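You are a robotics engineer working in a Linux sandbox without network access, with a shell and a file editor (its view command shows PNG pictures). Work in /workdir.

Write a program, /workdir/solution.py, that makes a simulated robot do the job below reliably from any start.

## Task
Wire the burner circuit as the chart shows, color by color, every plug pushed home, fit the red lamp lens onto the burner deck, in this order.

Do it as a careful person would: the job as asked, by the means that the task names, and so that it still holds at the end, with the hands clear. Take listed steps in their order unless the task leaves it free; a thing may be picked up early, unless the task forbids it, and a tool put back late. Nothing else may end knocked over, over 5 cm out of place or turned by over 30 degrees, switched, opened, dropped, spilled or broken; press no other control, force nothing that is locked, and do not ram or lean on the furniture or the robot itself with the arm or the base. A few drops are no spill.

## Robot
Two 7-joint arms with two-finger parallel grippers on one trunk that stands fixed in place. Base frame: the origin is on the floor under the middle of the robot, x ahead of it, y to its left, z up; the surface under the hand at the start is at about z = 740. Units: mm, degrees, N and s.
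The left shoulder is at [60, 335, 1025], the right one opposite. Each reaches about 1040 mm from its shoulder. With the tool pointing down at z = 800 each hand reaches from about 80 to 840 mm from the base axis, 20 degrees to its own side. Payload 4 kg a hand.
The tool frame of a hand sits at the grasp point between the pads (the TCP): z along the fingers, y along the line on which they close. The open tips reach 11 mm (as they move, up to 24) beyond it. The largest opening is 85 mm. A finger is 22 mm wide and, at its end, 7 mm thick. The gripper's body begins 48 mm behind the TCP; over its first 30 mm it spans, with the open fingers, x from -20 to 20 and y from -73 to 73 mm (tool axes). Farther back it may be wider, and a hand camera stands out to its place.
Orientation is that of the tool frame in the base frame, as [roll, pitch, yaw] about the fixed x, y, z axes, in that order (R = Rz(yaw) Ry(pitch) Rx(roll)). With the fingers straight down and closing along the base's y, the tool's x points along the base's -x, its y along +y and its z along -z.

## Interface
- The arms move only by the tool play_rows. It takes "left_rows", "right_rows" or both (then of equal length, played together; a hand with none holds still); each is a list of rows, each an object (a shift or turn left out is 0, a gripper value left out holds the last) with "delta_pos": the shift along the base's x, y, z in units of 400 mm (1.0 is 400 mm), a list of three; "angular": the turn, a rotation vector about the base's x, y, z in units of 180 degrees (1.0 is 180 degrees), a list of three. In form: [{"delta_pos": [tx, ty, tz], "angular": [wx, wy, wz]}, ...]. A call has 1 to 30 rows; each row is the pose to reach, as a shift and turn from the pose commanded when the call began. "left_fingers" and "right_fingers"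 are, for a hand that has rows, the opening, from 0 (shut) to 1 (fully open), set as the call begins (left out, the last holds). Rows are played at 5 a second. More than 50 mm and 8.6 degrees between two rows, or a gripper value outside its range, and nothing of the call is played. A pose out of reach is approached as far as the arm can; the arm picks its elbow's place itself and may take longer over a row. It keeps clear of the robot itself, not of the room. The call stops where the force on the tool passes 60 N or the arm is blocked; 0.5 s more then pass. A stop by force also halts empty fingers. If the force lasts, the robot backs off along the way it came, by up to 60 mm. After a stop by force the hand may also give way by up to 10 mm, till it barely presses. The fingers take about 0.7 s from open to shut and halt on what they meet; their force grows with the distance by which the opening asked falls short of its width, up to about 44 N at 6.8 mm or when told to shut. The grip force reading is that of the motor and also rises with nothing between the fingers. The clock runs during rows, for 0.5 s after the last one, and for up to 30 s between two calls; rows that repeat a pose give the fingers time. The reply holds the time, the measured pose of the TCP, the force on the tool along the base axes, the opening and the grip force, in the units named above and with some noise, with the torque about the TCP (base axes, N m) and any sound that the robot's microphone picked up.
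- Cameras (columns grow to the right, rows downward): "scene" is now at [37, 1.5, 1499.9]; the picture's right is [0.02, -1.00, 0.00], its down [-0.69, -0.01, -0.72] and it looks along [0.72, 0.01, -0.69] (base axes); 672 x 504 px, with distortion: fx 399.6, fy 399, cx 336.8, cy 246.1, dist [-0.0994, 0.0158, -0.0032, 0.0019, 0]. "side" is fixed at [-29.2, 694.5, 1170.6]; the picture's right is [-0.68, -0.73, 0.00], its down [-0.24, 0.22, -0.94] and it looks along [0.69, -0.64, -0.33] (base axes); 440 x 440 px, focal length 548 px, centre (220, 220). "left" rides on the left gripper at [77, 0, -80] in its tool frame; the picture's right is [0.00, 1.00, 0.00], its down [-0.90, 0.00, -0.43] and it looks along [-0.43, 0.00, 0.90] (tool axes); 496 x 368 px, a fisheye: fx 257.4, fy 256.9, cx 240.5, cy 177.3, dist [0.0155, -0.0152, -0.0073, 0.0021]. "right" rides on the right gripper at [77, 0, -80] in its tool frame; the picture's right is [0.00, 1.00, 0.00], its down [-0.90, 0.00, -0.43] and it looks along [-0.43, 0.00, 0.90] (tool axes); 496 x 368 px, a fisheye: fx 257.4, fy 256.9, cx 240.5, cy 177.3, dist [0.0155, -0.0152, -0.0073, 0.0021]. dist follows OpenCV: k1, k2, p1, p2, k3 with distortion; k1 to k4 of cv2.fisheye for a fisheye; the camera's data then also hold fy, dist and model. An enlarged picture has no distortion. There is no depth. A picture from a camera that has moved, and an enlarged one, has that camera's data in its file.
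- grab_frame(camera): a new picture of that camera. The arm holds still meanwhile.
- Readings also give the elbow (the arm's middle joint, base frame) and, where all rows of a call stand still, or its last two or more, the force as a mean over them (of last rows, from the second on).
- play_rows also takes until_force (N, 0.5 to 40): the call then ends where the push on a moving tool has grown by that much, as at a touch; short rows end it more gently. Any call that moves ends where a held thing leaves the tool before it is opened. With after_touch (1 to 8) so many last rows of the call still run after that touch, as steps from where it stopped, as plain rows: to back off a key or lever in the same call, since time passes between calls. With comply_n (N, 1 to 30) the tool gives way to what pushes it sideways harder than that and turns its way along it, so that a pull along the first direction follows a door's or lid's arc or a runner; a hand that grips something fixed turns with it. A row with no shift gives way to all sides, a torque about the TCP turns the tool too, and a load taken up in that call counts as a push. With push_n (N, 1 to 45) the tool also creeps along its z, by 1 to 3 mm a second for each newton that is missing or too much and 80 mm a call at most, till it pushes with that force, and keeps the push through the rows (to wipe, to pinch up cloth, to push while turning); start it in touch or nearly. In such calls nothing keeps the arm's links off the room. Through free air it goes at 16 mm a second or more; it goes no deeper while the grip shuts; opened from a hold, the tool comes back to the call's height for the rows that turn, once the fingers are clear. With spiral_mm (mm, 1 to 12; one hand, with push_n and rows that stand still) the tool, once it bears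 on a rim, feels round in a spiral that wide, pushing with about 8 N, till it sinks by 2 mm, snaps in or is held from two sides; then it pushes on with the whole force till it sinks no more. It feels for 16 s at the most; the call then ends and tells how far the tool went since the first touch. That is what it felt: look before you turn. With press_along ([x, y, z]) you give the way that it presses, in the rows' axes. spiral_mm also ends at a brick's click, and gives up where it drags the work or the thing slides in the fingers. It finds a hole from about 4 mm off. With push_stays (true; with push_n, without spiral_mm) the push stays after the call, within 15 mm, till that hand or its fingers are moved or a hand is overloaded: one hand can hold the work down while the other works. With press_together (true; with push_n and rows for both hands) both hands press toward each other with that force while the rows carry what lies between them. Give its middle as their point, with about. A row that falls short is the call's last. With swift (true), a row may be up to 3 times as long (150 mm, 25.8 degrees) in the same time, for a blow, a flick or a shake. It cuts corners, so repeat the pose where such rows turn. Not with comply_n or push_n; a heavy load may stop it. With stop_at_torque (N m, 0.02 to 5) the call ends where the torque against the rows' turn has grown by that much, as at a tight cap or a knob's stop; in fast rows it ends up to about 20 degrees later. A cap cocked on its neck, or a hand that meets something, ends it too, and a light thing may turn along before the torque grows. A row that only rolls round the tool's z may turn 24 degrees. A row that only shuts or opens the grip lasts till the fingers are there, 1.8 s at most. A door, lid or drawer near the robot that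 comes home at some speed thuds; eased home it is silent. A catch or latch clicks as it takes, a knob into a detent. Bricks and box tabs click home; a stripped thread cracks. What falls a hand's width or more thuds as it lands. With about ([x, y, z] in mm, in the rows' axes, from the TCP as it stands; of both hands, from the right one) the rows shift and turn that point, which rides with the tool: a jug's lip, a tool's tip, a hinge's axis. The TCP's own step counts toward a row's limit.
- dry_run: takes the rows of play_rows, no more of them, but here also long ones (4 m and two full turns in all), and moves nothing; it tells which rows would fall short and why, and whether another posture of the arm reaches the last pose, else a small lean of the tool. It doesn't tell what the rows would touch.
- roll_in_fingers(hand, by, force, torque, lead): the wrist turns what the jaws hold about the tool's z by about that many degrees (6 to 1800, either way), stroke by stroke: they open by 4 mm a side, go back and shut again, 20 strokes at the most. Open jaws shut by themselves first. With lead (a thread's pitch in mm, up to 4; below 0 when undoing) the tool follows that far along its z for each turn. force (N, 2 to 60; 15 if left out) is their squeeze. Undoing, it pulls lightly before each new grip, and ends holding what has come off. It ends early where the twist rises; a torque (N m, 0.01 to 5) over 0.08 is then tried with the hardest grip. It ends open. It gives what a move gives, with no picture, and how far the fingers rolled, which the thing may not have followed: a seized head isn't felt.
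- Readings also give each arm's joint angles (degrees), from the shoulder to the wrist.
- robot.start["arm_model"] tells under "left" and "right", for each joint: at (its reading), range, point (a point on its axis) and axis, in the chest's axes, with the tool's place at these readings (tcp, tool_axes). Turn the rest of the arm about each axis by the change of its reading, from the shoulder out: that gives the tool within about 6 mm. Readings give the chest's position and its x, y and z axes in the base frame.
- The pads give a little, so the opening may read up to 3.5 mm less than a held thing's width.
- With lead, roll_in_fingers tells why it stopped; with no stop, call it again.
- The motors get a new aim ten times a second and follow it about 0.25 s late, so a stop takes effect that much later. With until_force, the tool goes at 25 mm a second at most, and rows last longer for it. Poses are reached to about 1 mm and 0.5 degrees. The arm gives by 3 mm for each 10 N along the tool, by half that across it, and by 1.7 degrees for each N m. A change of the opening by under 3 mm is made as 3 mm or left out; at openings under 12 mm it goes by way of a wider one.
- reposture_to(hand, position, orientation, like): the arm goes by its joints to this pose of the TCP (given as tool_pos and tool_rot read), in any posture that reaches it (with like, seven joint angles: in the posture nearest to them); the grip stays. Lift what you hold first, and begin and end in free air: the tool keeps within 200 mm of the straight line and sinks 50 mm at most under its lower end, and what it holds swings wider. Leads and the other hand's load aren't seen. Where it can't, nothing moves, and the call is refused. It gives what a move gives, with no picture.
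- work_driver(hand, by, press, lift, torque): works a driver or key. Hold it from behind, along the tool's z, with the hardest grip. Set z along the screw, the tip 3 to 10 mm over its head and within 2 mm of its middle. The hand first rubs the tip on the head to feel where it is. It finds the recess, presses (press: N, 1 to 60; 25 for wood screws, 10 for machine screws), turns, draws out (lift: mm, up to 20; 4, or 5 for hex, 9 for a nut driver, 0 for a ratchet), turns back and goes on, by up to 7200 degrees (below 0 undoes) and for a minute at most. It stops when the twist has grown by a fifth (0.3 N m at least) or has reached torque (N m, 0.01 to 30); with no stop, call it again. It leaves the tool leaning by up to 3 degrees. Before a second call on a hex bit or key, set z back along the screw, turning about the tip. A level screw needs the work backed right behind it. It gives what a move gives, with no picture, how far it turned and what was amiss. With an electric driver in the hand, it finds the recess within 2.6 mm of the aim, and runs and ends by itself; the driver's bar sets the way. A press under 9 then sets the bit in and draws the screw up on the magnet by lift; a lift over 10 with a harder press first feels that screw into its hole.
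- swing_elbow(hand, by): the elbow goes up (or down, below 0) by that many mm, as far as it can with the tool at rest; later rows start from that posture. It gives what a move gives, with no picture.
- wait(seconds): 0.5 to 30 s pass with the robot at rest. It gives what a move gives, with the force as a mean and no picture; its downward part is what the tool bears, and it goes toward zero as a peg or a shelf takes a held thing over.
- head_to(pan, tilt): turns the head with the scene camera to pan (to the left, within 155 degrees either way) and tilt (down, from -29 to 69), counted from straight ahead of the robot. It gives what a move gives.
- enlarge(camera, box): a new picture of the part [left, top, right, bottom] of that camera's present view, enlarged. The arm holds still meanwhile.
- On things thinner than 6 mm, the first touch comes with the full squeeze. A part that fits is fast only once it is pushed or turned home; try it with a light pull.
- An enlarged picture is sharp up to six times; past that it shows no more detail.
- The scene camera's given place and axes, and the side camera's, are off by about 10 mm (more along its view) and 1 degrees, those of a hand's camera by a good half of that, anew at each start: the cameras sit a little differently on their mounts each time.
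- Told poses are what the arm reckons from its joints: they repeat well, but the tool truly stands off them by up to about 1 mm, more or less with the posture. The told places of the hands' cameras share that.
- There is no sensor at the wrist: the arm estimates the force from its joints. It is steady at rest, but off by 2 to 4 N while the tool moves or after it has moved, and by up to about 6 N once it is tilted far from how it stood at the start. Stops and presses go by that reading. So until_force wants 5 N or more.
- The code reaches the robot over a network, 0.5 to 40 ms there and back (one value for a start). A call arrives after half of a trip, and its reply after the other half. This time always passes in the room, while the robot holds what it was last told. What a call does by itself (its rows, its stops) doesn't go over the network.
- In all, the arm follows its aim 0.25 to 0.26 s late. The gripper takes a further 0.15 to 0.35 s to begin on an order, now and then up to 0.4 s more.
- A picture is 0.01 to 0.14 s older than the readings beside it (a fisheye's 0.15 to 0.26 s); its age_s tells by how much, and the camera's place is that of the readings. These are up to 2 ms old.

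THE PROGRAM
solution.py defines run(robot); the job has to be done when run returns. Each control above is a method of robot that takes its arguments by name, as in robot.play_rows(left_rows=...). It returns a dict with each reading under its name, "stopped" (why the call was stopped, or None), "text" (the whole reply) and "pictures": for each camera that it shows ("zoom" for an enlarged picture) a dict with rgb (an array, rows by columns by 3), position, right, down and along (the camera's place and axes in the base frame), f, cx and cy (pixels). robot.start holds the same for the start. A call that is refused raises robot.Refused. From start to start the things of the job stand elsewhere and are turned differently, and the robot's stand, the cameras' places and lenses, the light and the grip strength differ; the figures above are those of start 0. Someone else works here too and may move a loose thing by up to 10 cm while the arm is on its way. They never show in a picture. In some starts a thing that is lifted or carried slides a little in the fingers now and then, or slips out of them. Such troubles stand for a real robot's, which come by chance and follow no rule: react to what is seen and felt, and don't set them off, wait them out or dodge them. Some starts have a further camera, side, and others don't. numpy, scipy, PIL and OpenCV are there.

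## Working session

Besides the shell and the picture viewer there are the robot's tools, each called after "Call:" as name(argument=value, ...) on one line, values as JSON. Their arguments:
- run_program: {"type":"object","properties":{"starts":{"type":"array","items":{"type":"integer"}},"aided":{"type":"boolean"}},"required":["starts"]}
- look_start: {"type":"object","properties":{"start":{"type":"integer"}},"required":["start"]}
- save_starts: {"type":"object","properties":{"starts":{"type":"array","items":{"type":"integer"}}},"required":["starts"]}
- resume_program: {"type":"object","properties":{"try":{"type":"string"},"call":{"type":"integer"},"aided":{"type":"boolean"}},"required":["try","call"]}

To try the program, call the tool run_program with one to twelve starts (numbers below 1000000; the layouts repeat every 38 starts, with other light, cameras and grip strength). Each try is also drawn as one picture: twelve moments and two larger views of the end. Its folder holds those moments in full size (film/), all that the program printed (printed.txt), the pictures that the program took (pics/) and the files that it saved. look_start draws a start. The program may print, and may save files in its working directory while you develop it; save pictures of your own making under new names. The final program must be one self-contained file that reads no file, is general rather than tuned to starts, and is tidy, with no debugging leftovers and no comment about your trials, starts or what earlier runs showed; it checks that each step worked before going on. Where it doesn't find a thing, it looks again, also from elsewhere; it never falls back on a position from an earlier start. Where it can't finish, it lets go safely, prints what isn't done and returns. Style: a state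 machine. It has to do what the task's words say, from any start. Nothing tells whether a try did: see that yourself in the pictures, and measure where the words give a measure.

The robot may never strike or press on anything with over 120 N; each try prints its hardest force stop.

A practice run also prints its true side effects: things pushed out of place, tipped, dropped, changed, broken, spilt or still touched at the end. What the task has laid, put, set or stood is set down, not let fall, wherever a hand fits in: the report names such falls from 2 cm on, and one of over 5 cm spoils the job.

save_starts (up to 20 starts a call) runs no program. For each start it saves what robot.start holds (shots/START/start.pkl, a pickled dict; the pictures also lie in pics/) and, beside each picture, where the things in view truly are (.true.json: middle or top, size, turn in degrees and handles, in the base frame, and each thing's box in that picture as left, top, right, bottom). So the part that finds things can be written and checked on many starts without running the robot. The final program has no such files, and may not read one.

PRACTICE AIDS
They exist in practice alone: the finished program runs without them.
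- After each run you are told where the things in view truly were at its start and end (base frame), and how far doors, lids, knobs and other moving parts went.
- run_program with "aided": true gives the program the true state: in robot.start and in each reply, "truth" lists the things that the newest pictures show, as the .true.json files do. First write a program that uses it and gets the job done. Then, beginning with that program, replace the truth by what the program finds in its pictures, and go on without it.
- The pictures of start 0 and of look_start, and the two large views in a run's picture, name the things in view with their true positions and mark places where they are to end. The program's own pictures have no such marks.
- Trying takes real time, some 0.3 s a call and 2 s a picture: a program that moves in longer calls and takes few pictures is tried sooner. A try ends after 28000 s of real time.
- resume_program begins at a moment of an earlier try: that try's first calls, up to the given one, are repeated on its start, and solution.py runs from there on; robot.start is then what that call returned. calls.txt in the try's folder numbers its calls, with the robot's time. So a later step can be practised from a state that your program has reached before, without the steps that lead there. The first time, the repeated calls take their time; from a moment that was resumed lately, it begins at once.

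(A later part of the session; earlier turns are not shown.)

```bash
cd /workdir && cat src/f_job.py
```

```text
# ---------------------------------------------------------------- holds

LEAN = 35
LENS_LEAN = 24
TURN_OVER = 68
HANG_HEIGHT = 1080
HANG_DROP = 220
# Ways to hold a hanging wire, tried in turn: by how much the wrist is twisted inward and raised.
HANG_WAYS = ((0, 0), (0, 18), (25, 18), (-45, 8))
# Toward which side of the deck the wrist leans over a socket, so that the hand clears the plugs already in.
LEAN_TOWARD = {"supply L1": 145, "supply L2": 145, "switch P": 190, "switch H1": 180, "switch H2": 175}

# Heights over its seat at which a part first meets it and at which it rests on the catch. Then where the
# fingers' lowest edge goes for a push on the part's back: how high, and how far beside its axis.
Fit = namedtuple("Fit", "entry catch back aside")
PLUG_FIT = Fit(PIN_LENGTH, 3.7, 26.0, 5.0)
LENS_FIT = Fit(LAMP_HEIGHT, 1.7, 21.5, 0.0)


def holding(plug, azimuth):
    """The tool pose that holds a plug just behind its shoulder, with the pin ahead of the fingers.

    Where the pin points toward the hand, the wrist leans further, to keep off the wire.
    """
    tilt = align(-UP, plug.axis)
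    axes = tilt @ attitude(azimuth, np.clip(LEAN + 86 - angle_between(plug.axis, heading(azimuth)), LEAN, 43))
    corner = plug.at(-5) + tilt @ heading(azimuth) * 5
    return Frame(corner - axes @ vec(FINGER_HALF, 0, FINGER_TIP), axes)


USUAL_HOLD = Part(np.zeros(3), -UP).into(holding(Part(np.zeros(3), -UP), 180))


def drawn_off(pose):
    """The pose to which open fingers go from a hold, so that they come off the wire."""
    return Frame(pose.origin + (unit(pose.axes[:, 0] * [1, 1, 0]) - pose.axes[:, 2]) * 50, pose.axes)


def catching_azimuth(arm, plug):
    """The azimuth, nearest to the arm's own, from which it takes a hanging plug without folding up."""
    azimuths = arm.azimuth - arm.side * np.arange(0, 31, 5)
    return next((azimuth for azimuth in azimuths if arm.stretch(holding(plug, azimuth)) > 280), azimuths[-1])


def lens_attitude(azimuth, lean=LENS_LEAN):
    """Tool axes with the wrist leaning toward azimuth and the camera high on the other side."""
    return attitude(azimuth + 180, -lean)


def holding_lens(lens, azimuth):
    """The tool pose that holds the standing lens by its wall, with the rim ahead of the fingers."""
    axes = lens_attitude(azimuth)
    corner = lens.face + UP * 4 + heading(azimuth) * 7
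    return Frame(corner - axes @ vec(-FINGER_HALF, 0, FINGER_TIP), axes)


def presenting(held, place, axes):
    """The tool pose, near these axes, that puts a held part's face at a place and turns it straight down."""
    axes = align(axes @ held.axis, -UP) @ axes
    return Frame(place - axes @ held.face, axes)


def fingertips(pose, half_width):
    """Points round the fingers' ends."""
    return pose.outer(grid((-FINGER_HALF, FINGER_HALF), np.linspace(-half_width, half_width, 4), (FINGER_TIP,)))


def well_held(held):
    """Whether a plug lies in the fingers so that it can be pushed home."""
    body = held.face - held.axis * np.arange(0.5, BODY_LENGTH)[:, None]
    pinched = np.sum((abs(body[:, 0]) < FINGER_HALF) & (body[:, 2] < FINGER_TIP))
    proud = (held.face - vec(FINGER_HALF, 0, FINGER_TIP)) @ held.axis
    return pinched >= 9 and proud > 1.2 and 20 < np.degrees(np.arctan2(held.axis[0], held.axis[2])) < 47


def lens_well_held(held):
    """Whether the lens lies in the fingers so that it can be pushed home."""
    proud = (held.face - vec(-FINGER_HALF, 0, FINGER_TIP)) @ held.axis
    return held.score > 0.25 and -1 < proud < 8 and 12 < np.degrees(np.arctan2(-held.axis[0], held.axis[2])) < 38


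def clutter(view, points):
    """The share of the points that lie on something other than the bare table."""
    return float(np.max([view.sample(view.paint(colour), points, 1.0) for colour in ("black", *HUES)], 0).mean())


# ---------------------------------------------------------------- the job

# Places on the table, in the deck's frame, to look at from afar and from near by.
FAR_LOOKS = ((0, 310), (0, -310), (-170, 0))
NEAR_LOOKS = ((0, 300), (0, -300), (-180, 270), (-180, -270), (-180, 0), (160, 300), (160, -300), (0, 0))
PATIENCE = 14


class Job:
    """The state machine: each state is a method that gives the next state."""

    def __init__(self, robot):
        self.body = Body(robot)
        self.deck = None
        self.calibrated = False
        self.seated = set()
        self.lens_fitted = False
        self.leads = []
        self.tried = []
        self.target = None
        self.holder = None
        self.failed = None
        self.failures = Counter()

    # -- progress and places

    @property
    def wires(self):
        """The wires that are still to be done, in their order."""
        return [wire for wire in CHART if not self.seated.issuperset(wire[1:])]

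    @property
    def half_plugged(self):
        return bool(self.wires) and not self.seated.isdisjoint(self.wires[0][1:])

    @property
    def busy(self):
        return [arm for arm in self.body.arms if arm.held is not None]

    @property
    def colour(self):
        return self.wires[0][0] if self.wires else "red"

    @property
    def thing(self):
        return f"{self.colour} plug" if self.wires else "lens"

    @property
    def outline(self):
        return plug_outline if self.wires else lens_outline

    def socket_name(self, arm):
        return self.wires[0][1 if arm.side > 0 else 2]

    def socket(self, arm):
        return self.deck.outer(SOCKETS[self.socket_name(arm)])

    def lean_over(self, arm, held):
        """Toward which azimuth the wrist leans over the arm's socket; further inward if the arm would fold up."""
        usual = LEAN_TOWARD.get(self.socket_name(arm), arm.azimuth) + azimuth_of(self.deck.axes[:, 0])
        for azimuth in usual + arm.side * np.arange(0, 56, 5):
            pose = presenting(held, self.socket(arm), attitude(azimuth, LEAN))
            if min(arm.stretch(pose), arm.stretch(drawn_off(pose))) > 262:
                break
        return azimuth

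    def room(self, points):
        """How far the points are outside the deck's outline."""
        return np.max(abs(self.deck.inner(points)[..., :2]) - DECK_HALF, axis=-1)

    def in_reach(self, points):
        """Which points are over the table and not behind the deck, where the chart stands."""
        local = self.deck.inner(points)[..., :2]
        behind = (local[..., 0] > DECK_HALF[0] + 30) & (abs(local[..., 1]) < DECK_HALF[1] - 30)
        return np.all((local > WORK_AREA[0]) & (local < WORK_AREA[1]), -1) & ~behind

    def bench(self, arm, height):
        """The place in front of the deck, on an arm's side, where the hands pass the wire between them."""
        x, y, _ = self.deck.origin
        return vec(max(x - 170, 370), np.clip(y + 140 * arm.side, -180, 180), height)

    def hanging_pose(self, arm):
        """The pose in which the wire arches away from the hand's camera and hangs over the bench."""
        twist, raised = HANG_WAYS[self.failures["catch_plug"] % len(HANG_WAYS)]
        azimuth = arm.azimuth + arm.side * twist
        axes = attitude(azimuth, (12 if arm.upright else 30) - raised)
        return Frame(self.bench(arm, HANG_HEIGHT) + heading(azimuth) * 55 - axes[:, 2] * 22, axes)

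    # -- small moves

    def rise(self, arm, height):
        if arm.aim.origin[2] < height - 10:
            high = vec(*arm.aim.origin[:2], height)
            self.body.play({arm: arm.eased(Frame(high, arm.aim.axes), high, 722)}, step=25)

    def hover(self, arm, pose, opening):
        """Brings a hand from high over the table down to a pose."""
        if not arm.has_way(pose):
            high = vec(*pose.origin[:2], max(arm.aim.origin[2], 900))
            self.body.travel(arm, arm.eased(Frame(high, pose.axes), high), pose)
        self.body.play({arm: Frame(pose.origin + UP * 40, pose.axes)}, step=25, opening=opening)
        self.body.place_elbow(arm, pose, 20)
        self.body.move({arm: pose}, step=5, rest=2, until_force=10)

    def park(self, arm):
        pose = Frame(vec(380, 440 * arm.side, 1020), attitude(180 + 10 * arm.side, 25))
        if not arm.near(pose):
            self.rise(arm, 960)
            self.body.travel(arm, pose)

    def stand_aside(self, arm):
        """Takes an empty hand up and out of the other's way, with its camera on the deck."""
        x, y, z = self.deck.outer((-130, 50 + 230 * arm.side, 230))
        pose = Frame(vec(max(x, 420), y, z), attitude(arm.azimuth, LEAN))
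        self.rise(arm, z - 10)
        if angle_between(arm.aim.axes[:, 0], pose.axes[:, 0]) > 100:
            self.body.travel(arm, pose)
        else:
            self.body.play({arm: pose})

    def let_go(self, arm, opening):
        self.body.grip(arm, opening)
        arm.held = None
        self.body.play({arm: drawn_off(arm.aim)}, step=15)

    def set_down(self, arm, place, trail=0.0):
        """Lowers what a hand holds onto a place, coming from trail mm to its side, and leaves it there."""
        body, axes = self.body, arm.aim.axes
        low = vec(*place[:2], self.deck.origin[2] + 10)
        self.rise(arm, 900)
        body.play({arm: Frame(vec(low[0], low[1] + trail, arm.aim.origin[2]), axes)}, step=25)
        body.play({arm: Frame(low + UP * 70, axes)}, step=20)
        body.play({arm: Frame(low, axes)}, step=3, until_force=6)
        self.let_go(arm, 40)

    def clear_place(self):
        """The barest patch of table in front of the deck."""
        middle = self.deck.outer((-175, 0, 0))
        self.body.turn_head(middle)
        view = self.body.look("scene", middle, 260)
        patch = grid(np.arange(-48, 49, 3), np.arange(-90, 91, 3), (0,))
        places = self.deck.outer(grid((-170,), np.arange(-160, 161, 20), (0,)))
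        return min(places, key=lambda place: clutter(view, place + patch) + length(place - middle) / 1e5)

    def check_holds(self):
        """Raises Trouble if a part has left a hand."""
        if any(arm.opening < 5 for arm in self.busy):
            raise Trouble(f"the {self.thing} slipped out")

    def promise(self, part):
        """How well a part was seen, less something for each time that the hand went there in vain."""
        return part.score - 0.3 * sum(length(part.face - place) < 15 for place in self.tried)

    def scan(self, find, height):
        """The places that most likely hold what find(view, middle, reach) looks for, then all the others."""
        body = self.body
        for arm in body.arms:
            self.park(arm)
        found = []
        for place in FAR_LOOKS:
            middle = self.deck.outer((*place, height))
            body.turn_head(middle)
            found += find(body.look("scene", middle, 240), middle, 330)
        likely = [vec(*part.at(-12)[:2], middle[2]) for part in sorted(found, key=self.promise, reverse=True)[:4]]
        return likely + [self.deck.outer((*place, height)) for place in NEAR_LOOKS]

    def next_lead(self):
        """The next place to look at and the arm for it. Both are parked, so that no way leads through the wires."""
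        if not self.leads:
            self.tried = []
            raise Trouble(f"the {self.thing} is not to be seen")
        place = self.leads.pop(0)
        for arm in self.body.arms:
            self.park(arm)
        return place, self.body.left if place[1] > self.deck.origin[1] else self.body.right

    def overlooking(self, arm, place, axes, distance):
        """A pose for a look at a place on the table that keeps the hand off the chart and the plugs."""
        x, y, z = self.deck.inner(place)
        target = self.deck.outer((min(x, 50), y, z + 70 * (self.room(place) < 0)))
        return arm.eased(self.body.aiming(arm, target, axes, distance), target, 680)

    # -- the deck

    def survey(self):
        body = self.body
        for arm in body.arms:
            self.park(arm)
        for sideways in (0, 150, -150):
            middle = vec(580, sideways, TABLE_Z)
            body.turn_head(middle)
            self.deck = find_deck(body.look("scene", middle, 380))
            if self.deck is not None:
                return self.calibrate
        raise Trouble("the burner deck is not to be seen")

    def calibrate(self):
        """Looks at the sockets from many sides to learn where the deck and the cameras really are."""
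        body = self.body
        middle = self.deck.outer((5, 60, 40))
        views = [body.look("scene", middle, 130)]
        for arm in body.arms:
            for index, (swing, lean, distance) in enumerate(
                    ((0, 20, 260), (-10, 36, 200), (10, 30, 190), (45, 30, 220), (45, 8, 220))):
                pose = body.aiming(arm, middle, attitude(arm.azimuth + swing * arm.side, lean), distance)
                pose = arm.eased(pose, middle)
                if index == 0:
                    body.travel(arm, pose)
                body.play({arm: pose}, rest=2, opening=0)
                views.append(body.look(arm.name, middle, 115))
            self.park(arm)
        for reach, slack, needed in ((35, 4.0, 1), (20, 3.0, 2), (3, 1.5, 3), (1, 1.0, 3)):
            sightings = [(view, find_sockets(view, self.deck, reach, slack)) for view in views]
            sightings = [(view, seen) for view, seen in sightings if len(seen) >= 6]
            if any(sum(view.name == arm.name for view, _ in sightings) < needed for arm in body.arms):
                raise Trouble("the sockets are not to be seen")
            self.deck, miss = adjust(sightings, self.deck, body.mounts)
        if miss > 0.6:
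            raise Trouble("the views of the sockets do not agree")
        self.calibrated = True
        return self.find_wire

    # -- a wire from the table into the hands

    def loose_plugs(self, view, near, reach):
        return lying_plugs(view, self.colour, near, reach,
                           lambda places: self.in_reach(places) & (self.room(places) > 0))

    def find_wire(self):
        self.leads = self.scan(self.loose_plugs, BODY_RADIUS)
        return self.inspect_wire

    def inspect_wire(self):
        """Takes a near look at the most promising place and picks the plug that is best to take."""
        body = self.body
        place, arm = self.next_lead()
        body.travel(arm, self.overlooking(arm, place, attitude(180 + 90 * arm.side), 250))
        body.grip(arm, 22)
        view = body.look(arm.name, place, 130)
        plugs = self.loose_plugs(view, place, 150)[:2]
        plugs = [plug for plug in plugs if plug.score > max(0.65, plugs[0].score - 0.2) and self.promise(plug) > 0.2]
        if not plugs:
            return self.inspect_wire

        def cost(plug):
            across = np.cross(UP, plug.axis)
            prints = grid(np.arange(-24, 1, 2), (-19, -16, -13, -10, 10, 13, 16, 19))
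            points = plug.face + prints[:, :1] * plug.axis + prints[:, 1:] * across - UP * 3
            stretch = arm.stretch(Frame(plug.at(-12) + UP * 20, attitude(0)))
            return 4 * clutter(view, points) + max(stretch - 690, 0) / 120 + stretch / 2000 - self.promise(plug)
< truncated lines 339-546 >
...n body.arms}
        body.move({arm: Frame(vec(*arm.aim.origin[:2], goals[arm].origin[2]), arm.aim.axes) for arm in body.arms},
                  step=25)
        body.move(goals, step=25, rest=3)
        self.check_holds()
        for arm in busy:
            self.measure_held(arm)
        for arm in busy:
            if not well_held(arm.held):
                arm.upright = False
                raise Trouble(f"the {self.thing} lies badly in the fingers")
        return self.insert_plug

    # -- into the sockets

    def come_over(self, arm, pose):
        """Brings a hand down to a pose at its socket, while the other waits beside it or stands aside."""
        body, other = self.body, self.body.other(arm)
        if other.held is None:
            self.stand_aside(other)
        for shift in (vec(-30, 0, 90), vec(0, 0, 0)):
            goals = {arm: Frame(pose.origin + shift, pose.axes)}
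            if other.held is not None:
                beside = self.socket(arm) + vec(-30, 150 * other.side, 90 + shift[2] / 4)
                goals[other] = presenting(USUAL_HOLD, beside, attitude(other.azimuth, LEAN))
            body.move(goals, step=25, rest=2)
            self.check_holds()

    def push_home(self, arm, seat, fit):
        """Feels the held part onto its seat and pushes till it snaps."""
        body = self.body

        def entered():
            return (arm.held.out_of(arm.tool).face - seat)[2] < fit.entry - 3.5

        body.snapped = False
        body.press(arm, 7)
        if not entered():
            body.press(arm, 9, spiral_mm=3)
        body.push(arm, (18, 28) if entered() else ())
        if entered() and not body.snapped:
            self.push_from_behind(arm, seat, fit)
        if not body.snapped:
            body.play({arm: arm.shifted(UP * 30)}, step=6)
            raise Trouble(f"the {self.thing} did not go home")

    def push_from_behind(self, arm, seat, fit):
        """Pushes a part that stands in its seat on its back, where the fingers cannot slide along it.

        If it does not snap home, the fingers take it again as before.
        """
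        body, loose = self.body, arm.opening + 7
        hold = presenting(arm.held, seat + UP * fit.catch, arm.aim.axes)
        edge = min(fingertips(hold, 0), key=lambda point: point[2])
        back = seat + UP * fit.back - unit(hold.axes[:, 2] * [1, 1, 0]) * fit.aside

        def take(pose):
            body.grip(arm, loose)
            body.play({arm: pose}, step=4, rest=1)
            body.settle(arm, pose)
            body.grip(arm, 0)

        take(Frame(hold.origin + back - edge, hold.axes))
        body.press(arm, 7)
        body.push(arm, (20, 32, 45, 45))
        if not body.snapped:
            take(hold)

    def insert_plug(self):
        body, arm = self.body, self.busy[0]
        socket, axes = self.socket(arm), attitude(self.lean_over(arm, arm.held), LEAN)
        self.come_over(arm, presenting(arm.held, socket + UP * 28, axes))
        view = body.look(arm.name, socket + UP * 22, 55)
        self.check_unmoved(arm, view, (0, -BODY_LENGTH))
        shift = socket_shift(view, self.deck, socket)
        socket = socket + (0 if shift is None else shift)
        pose = presenting(arm.held, socket + UP * (PIN_LENGTH + 2), axes)
        body.move({arm: pose}, step=6, rest=1)
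        body.settle(arm, pose)
        self.push_home(arm, socket, PLUG_FIT)
        self.seated.add(self.socket_name(arm))
        self.let_go(arm, 20)
        self.stand_aside(arm)
        return self.insert_plug if self.busy else self.check_work

    def unplug(self):
        """Pulls the wire's one seated plug out again, so that the other can be taken anew."""
        body = self.body
        arm = next(arm for arm in body.arms if self.socket_name(arm) in self.seated)
        other = body.other(arm)
        plug, azimuth = Part(self.socket(arm), -UP), self.lean_over(arm, USUAL_HOLD)
        pose = holding(plug, azimuth)
        self.stand_aside(arm)
        body.grip(arm, 22)
        self.come_over(arm, Frame(pose.origin + heading(azimuth) * 28 + UP * 14, pose.axes))
        body.play({arm: pose}, step=4, until_force=12)
        self.close_on(arm, plug)
        body.play({arm: arm.shifted(UP * 40)}, step=3)
        self.seated.discard(self.socket_name(arm))
        body.play({arm: arm.shifted(UP * 70)}, step=15)
        self.check_holds()
        self.holder = arm if other.held is None else other
        return self.hang_wire if other.held is None else self.change_over

    def check_work(self):
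        """Looks from three sides whether all that has been fitted is still in its place."""
        body = self.body
        middle = self.deck.outer((10, 60, 50))
        for arm in body.arms:
            self.stand_aside(arm)
        body.turn_head(middle)
        views = [body.look(name, middle, 115) for name in ("scene", "left", "right")]

        def shows(colour, foot, height):
            points = self.deck.outer(foot + grid((0,), (0,), np.arange(3, height, 2)))
            return max(view.sample(view.paint(colour), points).mean() for view in views) > 0.35

        empty = Counter(name for view in views for name in find_sockets(view, self.deck, 2.0, 0.8))
        out = {name for colour, *names in CHART for name in names
               if name in self.seated and (empty[name] >= 2 or not shows(colour, SOCKETS[name], 28))}
        if out:
            self.seated -= out
            raise Trouble(f"no plug is in {' and '.join(sorted(out))} any more")
        if self.lens_fitted and not shows("red", LAMP, 16):
            self.lens_fitted = False
            raise Trouble("the lens is not on the lamp any more")
        self.failures.clear()
        self.tried = []
        return self.find_wire if self.wires else self.finish if self.lens_fitted else self.find_lens

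    # -- the lens

    def lens_spots(self, view, near, reach):
        """The spots in a view that may be the lens, leaving out the red plugs."""
        plugs = view.project(self.deck.outer([SOCKETS[name] for name in CHART[1][1:]]) + UP * 16)
        return [spot for spot in lens_spots(view, near, reach) if self.in_reach(spot.face)
                and np.linalg.norm(plugs - view.project(spot.at(LENS_MIDDLE)), axis=1).min() > 22 * view.scale(near)]

    def find_lens(self):
        self.leads = self.scan(self.lens_spots, -LENS_MIDDLE)
        return self.inspect_lens

    def inspect_lens(self):
        """Looks at the most promising place from two sides."""
        body = self.body
        place, arm = self.next_lead()
        azimuth = arm.azimuth + arm.side * (0, 30, -25)[self.failures["inspect_lens"] % 3]
        views, places = [], []
        for lean, distance in ((LENS_LEAN, 270), (-15, 260)):
            pose = self.overlooking(arm, place, lens_attitude(azimuth, lean), distance)
            if not views:
                body.travel(arm, pose)
            body.move({arm: pose}, rest=2, opening=30)
            spots = self.lens_spots(body.look(arm.name, place, 130), place, 60 if views else 150)
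            if not spots:
                return self.inspect_lens
            place = spots[0].at(LENS_MIDDLE)
            places.append(place)
            views.append(body.look(arm.name, place, 40))
        lens = resting_lens(views, places, self.deck.origin[2])
        if lens is None:
            return self.inspect_lens
        self.holder, self.target = arm, lens
        self.tried.append(lens.face)
        return self.lift_lens if angle_between(lens.axis, -UP) < 20 else self.turn_lens

    def take_lens(self, arm, grasp):
        """Shuts the fingers on the lens, after a last look, in the pose that grasp(lens) gives."""
        body, seen = self.body, self.target
        pose = grasp(seen)
        self.hover(arm, Frame(pose.origin + UP * 35, pose.axes), 28)
        view = body.look(arm.name, seen.at(LENS_MIDDLE), 30)
        doubt = vec(0.01, 0.01, 0.01) if abs(seen.axis[2]) > 0.5 else vec(0.2, 0.2, 0.02)
        lens = fit_part([view], "red", lens_outline, seen,
                        lambda fit: np.append((fit.axis - seen.axis) / doubt, (fit.face - seen.face)[2] / 0.3))
        if lens.score < 0.5:
            raise Trouble("the lens is not where it was seen")
        body.play({arm: grasp(lens)}, step=4, until_force=8)
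        body.grip(arm, 0)
        if not 12 < arm.opening < 18:
            body.grip(arm, 28)
            raise Trouble("the lens was missed")
        held = lens.into(arm.tool)
        arm.held = Part(held.face * [1, 0, 1], unit(held.axis * [1, 0, 1]))

    def free_azimuth(self, grasp):
        """The azimuth at which grasp(lens, azimuth) keeps the fingers off the deck and the arm at ease."""
        def cost(azimuth):
            pose = grasp(self.target, azimuth)
            room, stretch = self.room(fingertips(pose, 22)).min(), self.holder.stretch(pose)
            strain = max(370 - stretch, stretch - 700, 0)
            return np.clip(5 - room, 0, 30) + strain / 30 + abs(azimuth - 180 + 20 * self.holder.side) / 100

        return min(range(90, 271, 10), key=cost)

    def turn_lens(self):
        """Takes a lens that has fallen over and sets it down turned by a quarter toward standing."""
        body, arm = self.body, self.holder
        lying = abs(self.target.axis[2]) < 0.5

        def grasp(lens, azimuth):
            azimuth = azimuth_of(-lens.axis) if lying else azimuth
            middle = lens.at(LENS_MIDDLE)
            return Frame(middle + heading(azimuth) * 5 + UP * (FINGER_TIP - 6.5), attitude(azimuth))

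        azimuth = self.free_azimuth(grasp)
        self.take_lens(arm, lambda lens: grasp(lens, azimuth))
        self.rise(arm, 900)
        self.check_holds()
        place = self.clear_place()
        body.travel(arm, Frame(vec(*place[:2], 900), lens_attitude(180 - 75 * arm.side, TURN_OVER)))
        self.check_holds()
        self.set_down(arm, place)
        self.rise(arm, 900)
        if self.failures["turn_lens"] >= 3:
            raise Trouble("the lens does not stand")
        self.failures["turn_lens"] += 1
        return self.find_lens

    def lift_lens(self):
        azimuth = self.free_azimuth(holding_lens)
        self.take_lens(self.holder, lambda lens: holding_lens(lens, azimuth))
        return self.fit_lens

    def fit_lens(self):
        body, arm = self.body, self.holder
        other = body.other(arm)
        lamp, axes = self.deck.outer(LAMP), lens_attitude(180 - 12 * arm.side)
        above = lamp + vec(-20, 0, 160)
        self.rise(arm, above[2] + 25)
        self.check_holds()
        self.rise(other, above[2] + 25)
        body.move({arm: presenting(arm.held, above, axes),
                   other: presenting(USUAL_HOLD, above + vec(0, 100 * other.side, 0), attitude(other.azimuth, LEAN))},
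                  step=25, rest=3)
        self.check_holds()
        self.measure_held(arm)
        self.stand_aside(other)
        if not lens_well_held(arm.held):
            self.park(other)
            self.set_down(arm, self.clear_place())
            raise Trouble("the lens lies badly in the fingers")

        def over(shift):
            return presenting(arm.held, lamp + UP * (LAMP_HEIGHT + 1.6) + shift, axes)

        # The lens comes down beside the lamp and circles close over it, so that no wire stays under its rim.
        body.move({arm: over(vec(-16, 0, 30))}, step=15, rest=1)
        body.settle(arm, over(vec(-16, 0, 30)))
        self.check_holds()
        body.play({arm: over(vec(-16, 0, 0))}, step=4, until_force=8)
        for azimuth in (0, 90, 180, 270, 0):
            body.play({arm: over(heading(azimuth) * 4.5)}, step=4)
        body.move({arm: over(0)}, step=4, rest=1)
        body.settle(arm, over(0))
        self.check_holds()
        self.check_unmoved(arm, body.look(arm.name, lamp + UP * 20, 30), (LENS_MIDDLE,))
        self.push_home(arm, lamp, LENS_FIT)
        self.lens_fitted = True
        body.grip(arm, 23)
        arm.held = None
        body.play({arm: arm.shifted(UP * 25)}, step=6)
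        body.play({arm: arm.shifted(-arm.aim.axes[:, 2] * 130)}, step=12)
        return self.check_work

    # -- trouble and the end

    def recover(self):
        """Sees what the hands still hold and takes the work up from there; a hold that fails again and again ends."""
        if not self.calibrated:
            return self.survey
        slipped = [arm for arm in self.busy if arm.opening < 5]
        for arm in slipped:
            arm.held = None
        busy = self.busy
        for arm in slipped:
            if arm.opening > 1.5 and not busy and not self.half_plugged:
                self.set_down(arm, self.clear_place(), trail=130 * arm.side)
            self.let_go(arm, 30)
        if not self.wires:
            return self.check_work if self.lens_fitted else self.fit_lens if busy else self.find_lens
        if busy and self.failures[self.failed] % 3 == 0:
            if self.failed == "insert_plug":
                busy[0].upright = False
            elif len(busy) == 2:
                self.let_go(busy.pop(busy[0].upright), 45)
        flat = [arm for arm in busy if not arm.upright]
        if self.half_plugged:
            return self.measure_plugs if busy and not flat else self.unplug
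        if not busy:
            return self.find_wire
        self.holder = (flat or busy)[0]
        return self.hang_wire if len(busy) == 1 else self.change_over if flat else self.measure_plugs

    def give_up(self):
        """Lays down what the hands hold."""
        busy = self.busy
        if len(busy) == 2:
            self.level_hands(self.bench(self.body.right, 900))
            self.let_go(busy.pop(), 45)
        for arm in busy:
            self.park(self.body.other(arm))
            self.set_down(arm, self.deck.outer((-75, -30, 0)) if self.half_plugged else self.clear_place())
        return self.finish

    def finish(self):
        for arm in self.body.arms:
            self.body.grip(arm, 30)
            self.park(arm)

    def run(self):
        state, best, setbacks = self.survey, 0, 0
        while state is not None:
            try:
                state = state()
            except (Trouble, ValueError, IndexError, cv2.error) as trouble:
                print(trouble)
                self.failed = state.__name__
                self.failures[self.failed] += 1
                setbacks = setbacks + 1 if len(self.seated) <= best else 1
                best = max(best, len(self.seated))
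                if setbacks <= PATIENCE:
                    state = self.recover
                else:
                    state = self.give_up if setbacks == PATIENCE + 1 else self.finish if state != self.finish else None
        for colour, first, second in self.wires:
            print(f"not done: the {colour} wire from {first} to {second}")
        if not self.lens_fitted:
            print("not done: the red lens on the lamp")


def run(robot):
    Job(robot).run()
```

```bash
cd /workdir && sed -n 336,550p src/f_job.py
```

```text
            points = plug.face + prints[:, :1] * plug.axis + prints[:, 1:] * across - UP * 3
            stretch = arm.stretch(Frame(plug.at(-12) + UP * 20, attitude(0)))
            return 4 * clutter(view, points) + max(stretch - 690, 0) / 120 + stretch / 2000 - self.promise(plug)

        self.holder, self.target = arm, min(plugs, key=cost)
        return self.grasp_wire

    def grasp_wire(self):
        body, arm, plug = self.body, self.holder, self.target

        def grasp(plug):
            middle = plug.at(-12)
            pose = arm.eased(Frame(middle + UP * (FINGER_TIP - 4.2), attitude(azimuth_of(plug.axis))), middle, 722)
            return Frame(pose.origin + UP * (middle[2] - 4.4 - fingertips(pose, 15)[:, 2].min()), pose.axes)

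        self.tried.append(plug.face)
        pose = grasp(plug)
        self.hover(arm, Frame(pose.origin - pose.axes[:, 2] * 30, pose.axes), 22)
        view = body.look(arm.name, plug.at(-10), 45)
        plugs = [other for other in self.loose_plugs(view, plug.at(-12), 12) if other.score > 0.6]
        if not plugs:
            raise Trouble(f"the {self.thing} is not where it was seen")
        height = plug.face[2]
        plug = fit_part([view], self.colour, plug_outline, plugs[0],
                        lambda fit: vec((fit.face[2] - height) / 0.5, fit.axis[2] / 0.02))
        self.straddle(arm, grasp(plug), plug.axis * [1, 1, 0])
        body.grip(arm, 0)
        if not 9 < arm.opening < 11.8:
            body.grip(arm, 22)
            raise Trouble(f"the {self.thing} was missed")
        arm.held, arm.upright = plug.into(arm.tool), False
        return self.lift_wire

    def straddle(self, arm, pose, ahead):
        """Brings the open fingers down to a pose round a lying plug.

        If they land on something, they come down ahead of the plug instead and shove their way back along it.
        """
        body = self.body
        for distance in (0, 20, 38):
            landing = pose.origin + ahead * distance
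            if distance and self.room(fingertips(Frame(landing, pose.axes), 18)).min() < 0:
                break
            body.move({arm: Frame(landing + UP * 13, pose.axes)}, step=10)
            body.play({arm: Frame(landing, pose.axes)}, step=3, until_force=8)
            short = arm.tool.origin[2] - landing[2]
            if short < 3.5:
                if distance:
                    body.play({arm: Frame(pose.origin + UP * (short + 0.7), pose.axes)}, step=3, until_force=10)
                return
            body.play({arm: Frame(landing + UP * 13, pose.axes)}, step=5)
        raise Trouble(f"there is no room for the fingers round the {self.thing}")

    def lift_wire(self):
        body, arm = self.body, self.holder
        start = arm.aim.origin
        body.play({arm: arm.eased(arm.shifted(UP * 50), start + UP * 50, 715)}, step=15)
        high = vec(min(start[0], 720), start[1], HANG_HEIGHT)
        unwinding = turn("z", arm.side * (np.clip(arm.joints[6], -110, 110) - arm.joints[6]))
        body.play({arm: arm.eased(Frame(high, arm.tool.axes @ unwinding), high, 700)}, step=18)
        self.check_holds()
        front = vec(self.bench(arm, 0)[0], high[1], HANG_HEIGHT + 20)
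        body.play({arm: Frame(front, arm.tool.axes)}, step=30)
        self.check_holds()
        body.travel(arm, self.hanging_pose(arm))
        return self.catch_plug

    def sight_hanging(self, arm, near, reach):
        """The plug that hangs from the holder, seen by both hands at once, or None."""
        views = [self.body.look(hand.name, near, reach + 25) for hand in (arm, self.holder)]
        guess = hanging_plug(views, self.colour, near, reach)
        if guess is None or guess.score < 0.55:
            return None

        def fit(along):
            start = Part(guess.at(along), guess.axis)
            return fit_part(views, self.colour, plug_outline, start, lambda fit: (fit.face - start.face) / 4,
                            (2.0, 1.4, 0.9, 0.5, 0.3))

        plug = fit(0)
        if plug.score < 0.6:
            plug = max([plug, *map(fit, (-9, -5, 5))], key=lambda plug: plug.score)
        return plug if plug.score > 0.3 and angle_between(plug.axis, -UP) < 58 else None

    def await_hanging(self, arm, near, reach):
        """The hanging plug, once two looks in a row show it at the same place."""
        last = None
        for attempt in range(10):
            self.check_holds()
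            plug = self.sight_hanging(arm, near, reach) if last is None else self.sight_hanging(arm, last.at(-12), 30)
            if plug is not None and last is not None and length(plug.at(-12) - last.at(-12)) < 1.5 + 0.2 * attempt:
                return plug
            if plug is None and last is None and attempt >= 2:
                break
            last = plug
            self.body.wait(0.5 + 0.25 * (attempt % 3))
        raise Trouble(f"the hanging {self.thing} is not to be seen at rest")

    def catch_plug(self):
        """The free hand takes the plug that hangs from the holder."""
        body = self.body
        arm = body.other(self.holder)
        near = self.bench(self.holder, HANG_HEIGHT - HANG_DROP)
        self.check_holds()
        axes = attitude(catching_azimuth(arm, Part(near, -UP)), LEAN)
        body.move({arm: body.aiming(arm, near, axes, 240)}, rest=3, opening=FULL_OPENING)
        plug = self.await_hanging(arm, near, 95)
        azimuth = catching_azimuth(arm, plug)
        back = unit(heading(azimuth) + 0.4 * UP)
        for _ in range(3):
            pose, last = holding(plug, azimuth), plug
            body.move({arm: Frame(pose.origin + back * 24, pose.axes)}, step=25, rest=2, opening=45)
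            plug = self.await_hanging(arm, plug.at(-12), 30)
            if length(plug.at(-12) - last.at(-12)) < 5:
                break
        body.move({arm: holding(plug, azimuth)}, step=10, rest=1, opening=32)
        self.close_on(arm, plug)
        return self.measure_plugs if self.holder.upright else self.change_over

    def close_on(self, arm, plug):
        """Shuts the fingers on a plug that points down."""
        self.body.grip(arm, 0)
        if not 8.5 < arm.opening < 12.5:
            self.let_go(arm, 28)
            raise Trouble(f"the {self.thing} was missed")
        held = plug.into(arm.tool)
        arm.held, arm.upright = Part(held.face * [1, 0, 1], unit(held.axis * [1, 0, 1])), True

    def level_hands(self, middle):
        """Brings both hands, with the wire slack between them, to either side of a place."""
        body = self.body
        high, low = sorted(body.arms, key=lambda arm: -arm.tool.origin[2])
        if high.tool.origin[2] > low.tool.origin[2] + 120:
            aside = vec(0, high.side, 0)
            body.move({high: high.shifted(aside * 40 - UP * 100), low: low.shifted(UP * 90 - aside * 60)}, step=25)
        body.move({arm: Frame(middle + vec(0, 70 * arm.side, 0), attitude(arm.azimuth, 30)) for arm in body.arms},
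                  step=25)

    def change_over(self):
        """The hand that has its plug well rises; the other, the holder so far, sinks and lets its plug hang."""
        body, old = self.body, self.holder
        new = body.other(old)
        self.level_hands(self.bench(new, HANG_HEIGHT - 80))
        self.check_holds()
        body.move({old: Frame(self.bench(new, HANG_HEIGHT - 160) + vec(0, 60 * old.side, 0), old.aim.axes),
                   new: self.hanging_pose(new)}, step=25, rest=1)
        self.check_holds()
        self.let_go(old, 45)
        self.holder = new
        return self.catch_plug

    def hang_wire(self):
        """Brings a wire that one hand holds back to where it hangs free."""
        body, arm = self.body, self.holder
        free = body.other(arm)
        body.play({free: free.shifted(heading(free.azimuth) * 70 + UP * 40)}, step=25)
        self.park(free)
        self.rise(arm, self.hanging_pose(arm).origin[2])
        self.check_holds()
        body.travel(arm, self.hanging_pose(arm))
        return self.lay_wire if self.failures["catch_plug"] >= len(HANG_WAYS) else self.catch_plug

    def lay_wire(self):
        """Lays the wire down, to take it anew."""
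        self.set_down(self.holder, self.clear_place(), trail=130 * self.holder.side)
        self.failures["catch_plug"] = 0
        return self.find_wire

    # -- parts between the fingers

    def fit_held(self, arm, views, known, doubt):
        """Fits the part between an arm's fingers, within about doubt mm of a known pose."""
        tool = arm.tool

        def constraints(fit):
            local = fit.into(tool)
            return np.concatenate([(local.face - known.face) / vec(doubt, 0.6, doubt),
                                   (local.axis - known.axis) / vec(doubt / 30, 0.02, doubt / 30)])

        reaches = np.geomspace(max(0.6 * doubt, 0.6), 0.3, 5)
        return fit_part(views, self.colour, self.outline, known.out_of(tool), constraints, reaches, (0.1, 0.8)).into(tool)

    def measure_held(self, arm):
        """Finds how a part lies between the fingers, with the cameras of both hands."""
        body = self.body
        part = arm.held.out_of(arm.tool)
        views = [body.look(arm.name, part.at(-9), 38), body.look(body.other(arm).name, part.face, 34)]
        arm.held = self.fit_held(arm, views, search_held(views, self.colour, self.outline, arm.held, arm.tool), 2.0)

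    def check_unmoved(self, arm, view, marks):
        """Raises Trouble if the hand's own view shows these points of its part off their places."""
        same = self.fit_held(arm, [view], arm.held, 0.2)
        if same.score < 0.65:
            now = search_held([view], self.colour, self.outline, arm.held, arm.tool)
            before, after = (arm.tool.outer([part.at(along) for along in marks]) for part in (arm.held, now))
            if abs(view.project(after) - view.project(before)).max() > 1.3 * view.scale(before[0]):
                raise Trouble(f"the {self.thing} has moved in the fingers")
        arm.held = same

    def measure_plugs(self):
        """Brings the hands side by side, so that each plug is seen by both hands' cameras."""
        body, busy = self.body, self.busy
        middle = self.bench(body.right, 900)
        middle[0] = max(middle[0], 415)
        if len(busy) == 1:
            middle = (self.socket(body.left) + self.socket(body.right)) / 2 + vec(-45, -30, 120)
        elif abs(body.left.tool.origin[2] - body.right.tool.origin[2]) > 120:
            self.level_hands(middle + UP * 80)
        middle = middle + UP * 10 * (self.failures["insert_plug"] % 3)
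        goals = {arm: presenting(arm.held if arm in busy and well_held(arm.held) else USUAL_HOLD,
                                 middle + vec(0, 48 * arm.side, 0), attitude(arm.azimuth, LEAN)) for arm in body.arms}
        body.move({arm: Frame(vec(*arm.aim.origin[:2], goals[arm].origin[2]), arm.aim.axes) for arm in body.arms},
                  step=25)
        body.move(goals, step=25, rest=3)
        self.check_holds()
```

```bash
cd /workdir && cat src/e_robot.py; cat dev/hooks.py; cat dev/sum.sh
```

```text
# ---------------------------------------------------------------- the robot

class Trouble(Exception):
    """A step did not come out as it should."""


class Arm:
    """One arm: its readings, its geometry and what it holds."""

    def __init__(self, body, name):
        start = body.reply
        model = start["arm_model"][name]
        self.body, self.name = body, name
        self.side = 1 if name == "left" else -1
        self.azimuth = 180 - 40 * self.side
        shoulder, elbow, wrist = np.array(model["point"], float)[1::2]
        self.shoulder = shoulder + start["chest position"]
        self.upper, self.lower = length(elbow - shoulder), length(wrist - elbow)
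        self.wrist = Frame(vec(*model["tcp"]), np.array(model["tool_axes"], float).T).inner(wrist)
        self.limits = np.array(model["range"], float).T
        self.aim = self.tool
        self.held = None
        self.upright = False

    @property
    def tool(self):
        reply = self.body.reply
        return Frame(vec(*reply[self.name + "_tool_pos"]), turn("xyz", reply[self.name + "_tool_rot"]))

    @property
    def opening(self):
        return self.body.reply[self.name + "_grip_width"]

    @property
    def force(self):
        return vec(*self.body.reply[self.name + "_ft_force"])

    @property
    def joints(self):
        return vec(*self.body.reply[self.name + "_joint angles"])

    @property
    def swivel(self):
        """By how many degrees the elbow stands outward from its highest place."""
        middle, up, out = self.elbow_circle(self.tool)
        elbow = self.body.reply[self.name + "_elbow"] - middle
        return float(np.degrees(np.arctan2(elbow @ out, elbow @ up)))

    def has_way(self, pose):
        """Whether a straight move to a pose leaves the joints clear of their ends."""
        quarter_turn = angle_between(self.aim.axes[:, 0], pose.axes[:, 0]) < 100
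        return quarter_turn and self.best_swivel((self.aim, pose), self.joints)[1] > 8

    def near(self, pose):
        return length(self.tool.origin - pose.origin) < 12 and abs(self.tool.axes - pose.axes).max() < 0.15

    def shifted(self, shift):
        return Frame(self.aim.origin + shift, self.aim.axes)

    def stretch(self, pose):
        """The distance from shoulder to wrist in a pose."""
        return length(pose.outer(self.wrist) - self.shoulder)

    def eased(self, pose, about, limit=700):
        """The pose, leaned toward the shoulder round a point till the arm's stretch is within limit."""
        hinge = unit(np.cross(UP, self.shoulder - about))
        for lean in range(46):
            axes = spin(hinge * lean)
            leaned = Frame(about + axes @ (pose.origin - about), axes @ pose.axes)
            if self.stretch(leaned) <= limit:
                break
        return leaned

    def elbow_circle(self, pose):
        """The middle of the circle on which the elbow may be in a pose, and its radii upward and outward."""
        line, stretch = unit(pose.outer(self.wrist) - self.shoulder), self.stretch(pose)
        along = min((self.upper ** 2 - self.lower ** 2 + stretch ** 2) / (2 * stretch), self.upper - 1)
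        leftward = unit(np.cross(UP, line)) * np.sqrt(self.upper ** 2 - along ** 2)
        return self.shoulder + line * along, np.cross(line, leftward), leftward * self.side

    def elbow(self, pose, swivel):
        middle, up, out = self.elbow_circle(pose)
        return middle + heading(swivel)[..., :2] @ np.array([up, out])

    def posture(self, pose, swivel):
        """The joint angles for a pose, roughly; for many swivels, a row for each."""
        elbow = self.elbow(pose, swivel)
        links = np.array(np.broadcast_arrays(UP, unit(elbow - self.shoulder), unit(pose.outer(self.wrist) - elbow),
                                             pose.axes[:, 2]))
        hinges = np.array(np.broadcast_arrays(vec(0, 1, 0), *unit(np.cross(links[:-1], links[1:])), -pose.axes[:, 1]))
        joints = np.empty((7, *np.shape(swivel)))
        joints[::2] = self.side * np.arctan2((np.cross(hinges[:-1], hinges[1:]) * links).sum(-1),
                                             (hinges[:-1] * hinges[1:]).sum(-1))
        joints[1::2] = np.arccos((links[:-1] * links[1:]).sum(-1))
        joints[0] *= -1
        return np.degrees(joints.T)

    def best_swivel(self, poses, like):
        """The swivel that keeps the joints clear of their ends and of straight joints in all the poses.

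        The joints are taken to turn the short way from the angles in like.
        """
        swivels = np.arange(15.0, 121, 5)
        slack = np.full(len(swivels), 30.0)
        for pose in poses:
            like = like + (self.posture(pose, swivels) - like + 180) % 360 - 180
            margins = np.minimum(like - self.limits[0], self.limits[1] - like)
            slack = np.min([slack, *np.delete(margins, 3, 1).T, like[:, 1], like[:, 5]], 0)
        best = np.argmax(slack - abs(swivels - 80) / 8)
        return swivels[best], slack[best]


# By how many mm a hand goes sideways for each newton that it pushes down, and for each that it pushes sideways.
CREEP, GIVE = 0.2, 0.3


class Body:
    """The robot's controls, in terms of poses and views."""

    def __init__(self, robot):
        self.robot, self.reply = robot, robot.start
        self.left, self.right = self.arms = Arm(self, "left"), Arm(self, "right")
        self.mounts = {name: np.zeros(6) for name in ("scene", "left", "right")}
        self.pictures = dict(robot.start["pictures"])
        self.snapped = False
        self.eyes = {}
        for arm in self.arms:
            told = View(arm.name, self.pictures[arm.name], None).told
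            self.eyes[arm.name] = Frame(arm.tool.inner(told.origin), arm.tool.axes.T @ told.axes)

    def other(self, arm):
        return self.right if arm is self.left else self.left

    def call(self, control, **arguments):
        try:
            reply = getattr(self.robot, control)(**arguments)
        except self.robot.Refused as refusal:
            raise Trouble(f"{control} was refused: {refusal}") from refusal
        if "left_tool_pos" in reply:
            self.reply = reply
        self.snapped |= any(sound in str(reply.get("heard")) for sound in ("snap", "click"))
        return reply

    def wait(self, seconds):
        self.call("wait", seconds=seconds)

    def play(self, goals, step=40.0, rest=0, opening=None, **options):
        """Moves the arms straight toward their goals, step mm a row, in one call."""
        for arm, goal in goals.items():
            if length(goal.outer(arm.wrist) - arm.aim.outer(arm.wrist)) > 100 and arm.aim.origin[2] > TABLE_Z + 55:
                self.place_elbow(arm, goal, 20)
        ways = {arm: (goal.origin - arm.aim.origin,
                      Rotation.from_matrix(goal.axes @ arm.aim.axes.T).as_rotvec(degrees=True))
                for arm, goal in goals.items()}
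        count = int(np.ceil(max(max(length(shift) / step, length(swing) / 8, 1) for shift, swing in ways.values())))
        count = min(count, 30 - rest)
        shares = np.minimum(np.arange(1, count + rest + 1) / count, 1)
        for arm, (shift, swing) in ways.items():
            options[arm.name + "_rows"] = [{"delta_pos": (shift * share / 400).tolist(),
                                            "angular": (swing * share / 180).tolist()} for share in shares]
            if opening is not None:
                options[arm.name + "_fingers"] = opening / FULL_OPENING
        reply = self.call("play_rows", **options)
        cut = reply["stopped"] or "push_n" in options or any("out of reach" in key for key in reply)
        for arm, goal in goals.items():
            astray = length(goal.origin - arm.tool.origin) > 2.5 + 0.35 * length(arm.force)
            arm.aim = arm.tool if cut or astray else goal
        return reply

    def move(self, goals, **options):
        """Like play, but the goals have to be reached."""
        for _ in range(2):
            reply = self.play(goals, **options)
            short = [arm for arm, goal in goals.items() if not arm.near(goal)]
            if not short:
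                return
            if reply["stopped"]:
                break
            for arm in short:
                self.place_elbow(arm, goals[arm], 4)
        raise Trouble(f"the {short[0].name} arm fell short of its goal")

    def place_elbow(self, arm, goal, tolerance):
        """Swings the elbow, which drifts as the arm moves, to where it leaves the joints most room on the way."""
        swivel, _ = arm.best_swivel((arm.aim, goal), arm.joints)
        if arm.swivel > 0 and abs(swivel - arm.swivel) > tolerance:
            by = (arm.elbow(arm.tool, swivel) - arm.elbow(arm.tool, arm.swivel))[2]
            if abs(by) > 15:
                self.call("swing_elbow", hand=arm.name, by=float(np.clip(by, -300, 300)))

    def settle(self, arm, goal):
        """Takes up what little is left between the tool and its goal."""
        for _ in range(2):
            if length(arm.tool.origin - goal.origin) > 0.9:
                arm.aim = arm.tool
                self.move({arm: goal}, step=6, rest=1)

    def press(self, arm, force, shift=0.0, **options):
        self.play({arm: arm.shifted(shift)}, rest=8, push_n=force, press_along=[0, 0, -1], **options)

    def push(self, arm, forces):
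        """Pushes down with one force after the other till something has snapped home, then eases off.

        Under a push the hand creeps away from the shoulder, which jams the part. Each stage makes up for that.
        """
        inward = unit((arm.shoulder - arm.aim.origin) * [1, 1, 0])
        shifts = []
        for force in forces:
            if not self.snapped:
                shifts.append(inward * CREEP * (force - arm.force[2]) + arm.force * [GIVE, GIVE, 0])
                self.press(arm, force, shifts[-1])
        self.press(arm, 2, -sum(shifts))

    def grip(self, arm, opening):
        self.play({arm: arm.aim}, rest=3, opening=opening)

    def travel(self, arm, goal, *ahead):
        """Takes an arm through free air to a pose, in a posture that also suits the poses ahead."""
        swivel, slack = arm.best_swivel((goal, *ahead), vec(0, 50, -90, 90, 60, 60, 70))
        unwound, unwound_slack = arm.best_swivel((goal, *ahead), vec(0, 50, -90, 90, 60, 60, -70))
        if slack < min(12, unwound_slack):
            swivel = unwound
        try:
            self.call("reposture_to", hand=arm.name, position=goal.origin.tolist(),
                      orientation=Rotation.from_matrix(goal.axes).as_euler("xyz", degrees=True).tolist(),
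                      like=arm.posture(goal, swivel).tolist())
        except Trouble:
            self.play({arm: goal}, step=25)
        arm.aim = goal if length(goal.origin - arm.tool.origin) < 2.5 else arm.tool

    def turn_head(self, point):
        sight = point - self.pictures["scene"]["position"]
        self.call("head_to", pan=float(np.degrees(np.arctan2(sight[1], sight[0]))),
                  tilt=float(min(np.degrees(np.arctan2(-sight[2], length(sight[:2]))), 68)))
        self.pictures["scene"] = self.call("grab_frame", camera="scene")["pictures"]["scene"]

    def look(self, name, point, radius):
        """An enlarged view of what lies within radius of a point."""
        first = self.pictures[name]
        if name == "scene":
            local = View(name, first, self.mounts[name]).camera().inner(point)
            off = length(local[:2]) / local[2]
            off *= 1 + first["dist"][0] * off ** 2
        else:
            local = self.eyes[name].inner(getattr(self, name).tool.inner(point))
            off = np.arctan2(length(local[:2]), local[2])
        size = vec(*first["rgb"].shape[1::-1])
        half = np.clip(first["f"] * radius / length(local), size[0] / 13, size[1] / 2)
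        middle = vec(first["cx"], first["cy"]) + first["f"] * off * unit(local[:2] + 1e-9)
        middle = np.clip(middle, half, size - half)
        box = np.concatenate([middle - half, middle + half]).round().astype(int).tolist()
        picture = self.call("enlarge", camera=name, box=box)["pictures"]["zoom"]
        return View(name, picture, self.mounts[name], [(arm.tool, arm.opening) for arm in self.arms])

    def aiming(self, arm, point, axes, distance):
        """The pose with these axes from which the hand's camera sees a point clear of the fingers."""
        return Frame(point - axes @ (self.eyes[arm.name].origin + unit(vec(-0.3, 0, 1)) * distance), axes)



# ================= development hooks (not part of the final program) =================
import pickle as _pk, time as _tm, traceback as _tb, os as _os
np.set_printoptions(suppress=True, precision=1, linewidth=200)
_D = dict(n=0, truth=[], job=None, pic=0)
def _log(*a):
    with open('log.txt', 'a') as f: print(*a, file=f)
_call = Body.call
def _hcall(self, control, **kw):
    _D['n'] += 1
    try: r = _call(self, control, **kw)
    except Trouble as e:
        _log('  #%d REFUSED' % _D['n'], e); raise
    if control in ('enlarge', 'grab_frame'):
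        _D['truth'] = r.get('truth', []); _D['pic'] = r['pictures'].get('zoom'); return r
    if control == 'head_to': return r
    ex = {k[:40]: str(v)[:70] for k, v in r.items() if k not in self.robot.start and 'allow' not in k and 'mean force' not in k and 'stops so far' not in k}
    s = '  #%d %.0fs %s' % (_D['n'], r['clock'], control[:4])
    for arm in self.arms:
        if arm.name + '_rows' in kw or kw.get('hand') == arm.name or (control == 'wait' and arm.held is not None):
            s += ' %s%s F%s w%.1f' % (arm.name[0].upper(), arm.tool.origin, arm.force.round(), arm.opening)
            s += ' sw%.0f' % arm.swivel
            if control in ('reposture_to', 'swing_elbow') or any('reach' in k for k in r): s += ' q%s' % np.round(r[arm.name + '_joint angles']).astype(int)
            elif arm.held is not None and (arm.upright or not _D['job'].wires):
                d = arm.held.out_of(arm.tool).face - (_D['job'].socket(arm) if _D['job'].wires else _D['job'].deck.outer(LAMP))
                if length(d) < 35: s += ' REL%s' % d
    _log(s, {k: v for k, v in kw.items() if k in ('until_force', 'push_n', 'spiral_mm')} or '', ex or '', 'STOP ' + str(r['stopped'])[:60] if r['stopped'] else '')
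    return r
Body.call = _hcall
_look = Body.look
def _hlook(self, name, point, radius):
    v = _look(self, name, point, radius); v.n = _D['n']; v.truth = _D['truth']
    _os.makedirs('v', exist_ok=True)
    _pk.dump(dict(name=name, picture=_D['pic'], mount=v.mount.copy(), truth=v.truth, point=point,
                  hands=[(t.origin, t.axes, o) for t, o in v.hands], state=_D.get('state'),
                  colour=_D['job'].colour, seated=set(_D['job'].seated),
                  deck=None if _D['job'].deck is None else (_D['job'].deck.origin, _D['job'].deck.axes)), open('v/%04d.pkl' % v.n, 'wb'))
    return v
Body.look = _hlook
def _vs(view, colour, p):
    T = [t for t in view.truth if t['name'] == colour + ' bullet plug']
    s = '%s tilt %.1f az %.0f s%.2f' % (p.at(-9), angle_between(p.axis, -UP), azimuth_of(p.axis), p.score)
    if T:
        t = min(T, key=lambda t: length(p.at(-9) - t['centre'])); s += ' err%s truetilt %d' % (p.at(-9) - t['centre'], t['tilt'])
    return s
def _wrap(name, show):
    f = globals()[name]
    def g(*a, **k):
        t = _tm.process_time(); r = f(*a, **k); _log('   >', name, '%.1fs' % (_tm.process_time() - t), show(r, *a)); return r
    globals()[name] = g
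def _keep(views, r, lens=False):
    with open('fits.pkl', 'ab') as f: _pk.dump(([v.n for v in views], [(p.face, p.axis, p.score) for p in r], lens), f)
    return [v.n for v in views]
_wrap('fit_part', lambda r, views, c, o, *a: '%s %s' % (_keep(views, [r], o is lens_outline), _vs(views[-1], c if o is plug_outline else 'none', r)))
_wrap('lens_spots', lambda r, view, *a: '%s %s' % (view.n, [(p.face.round().tolist(), round(p.score, 2)) for p in r[:3]]))
_wrap('hanging_plug', lambda r, views, c, *a: r and '%s %s' % ([v.n for v in views], _vs(views[-1], c, r)))
_wrap('lying_plugs', lambda r, view, c, *a: '%s %s' % (_keep([view], r), ' | '.join(_vs(view, c, p) for p in r[:3])))
_wrap('find_deck', lambda r, *a: r and (r.origin, azimuth_of(r.axes[:, 0])))
_wrap('adjust', lambda r, s, d, m: (r[0].origin, round(azimuth_of(r[0].axes[:, 0]), 2), round(r[1], 2), [len(x[1]) for x in s], m))
_wrap('socket_shift', lambda r, v, *a: (v.n, r))
def _state(name):
    f = getattr(Job, name)
    def g(self, *a):
        _D['job'] = self; _D['state'] = name; _log('==', name, self.wires[0][0] if self.wires else '', 'after #%d' % _D['n'])
        try: return f(self, *a)
        except Exception as e:
            _log('!! TROUBLE', name, e if isinstance(e, Trouble) else _tb.format_exc()); raise
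    g.__name__ = name; setattr(Job, name, g)
for _n in 'survey calibrate find_wire inspect_wire grasp_wire lay_wire check_work turn_lens lift_wire catch_plug change_over measure_plugs insert_plug check_wires hang_wire unplug reseat recover find_lens inspect_lens raise_lens lift_lens fit_lens check_lens give_up finish'.split():
    if hasattr(Job, _n): _state(_n)
#!/bin/bash
# sum.sh RUN : one block a start
for d in /workdir/runs/$1_start*; do echo "## $(basename $d) calls $(tail -1 $d/calls.txt | cut -d' ' -f1) snaps $(grep -c "'heard': '.*\(snap\|click\)" $d/log.txt)"; grep -E "TROUBLE|STOP|thud|REFUSED|Error|crack" $d/log.txt -n | grep -v "'until_force'" | cut -c1-${2:-130} | head -${3:-12}; done
```

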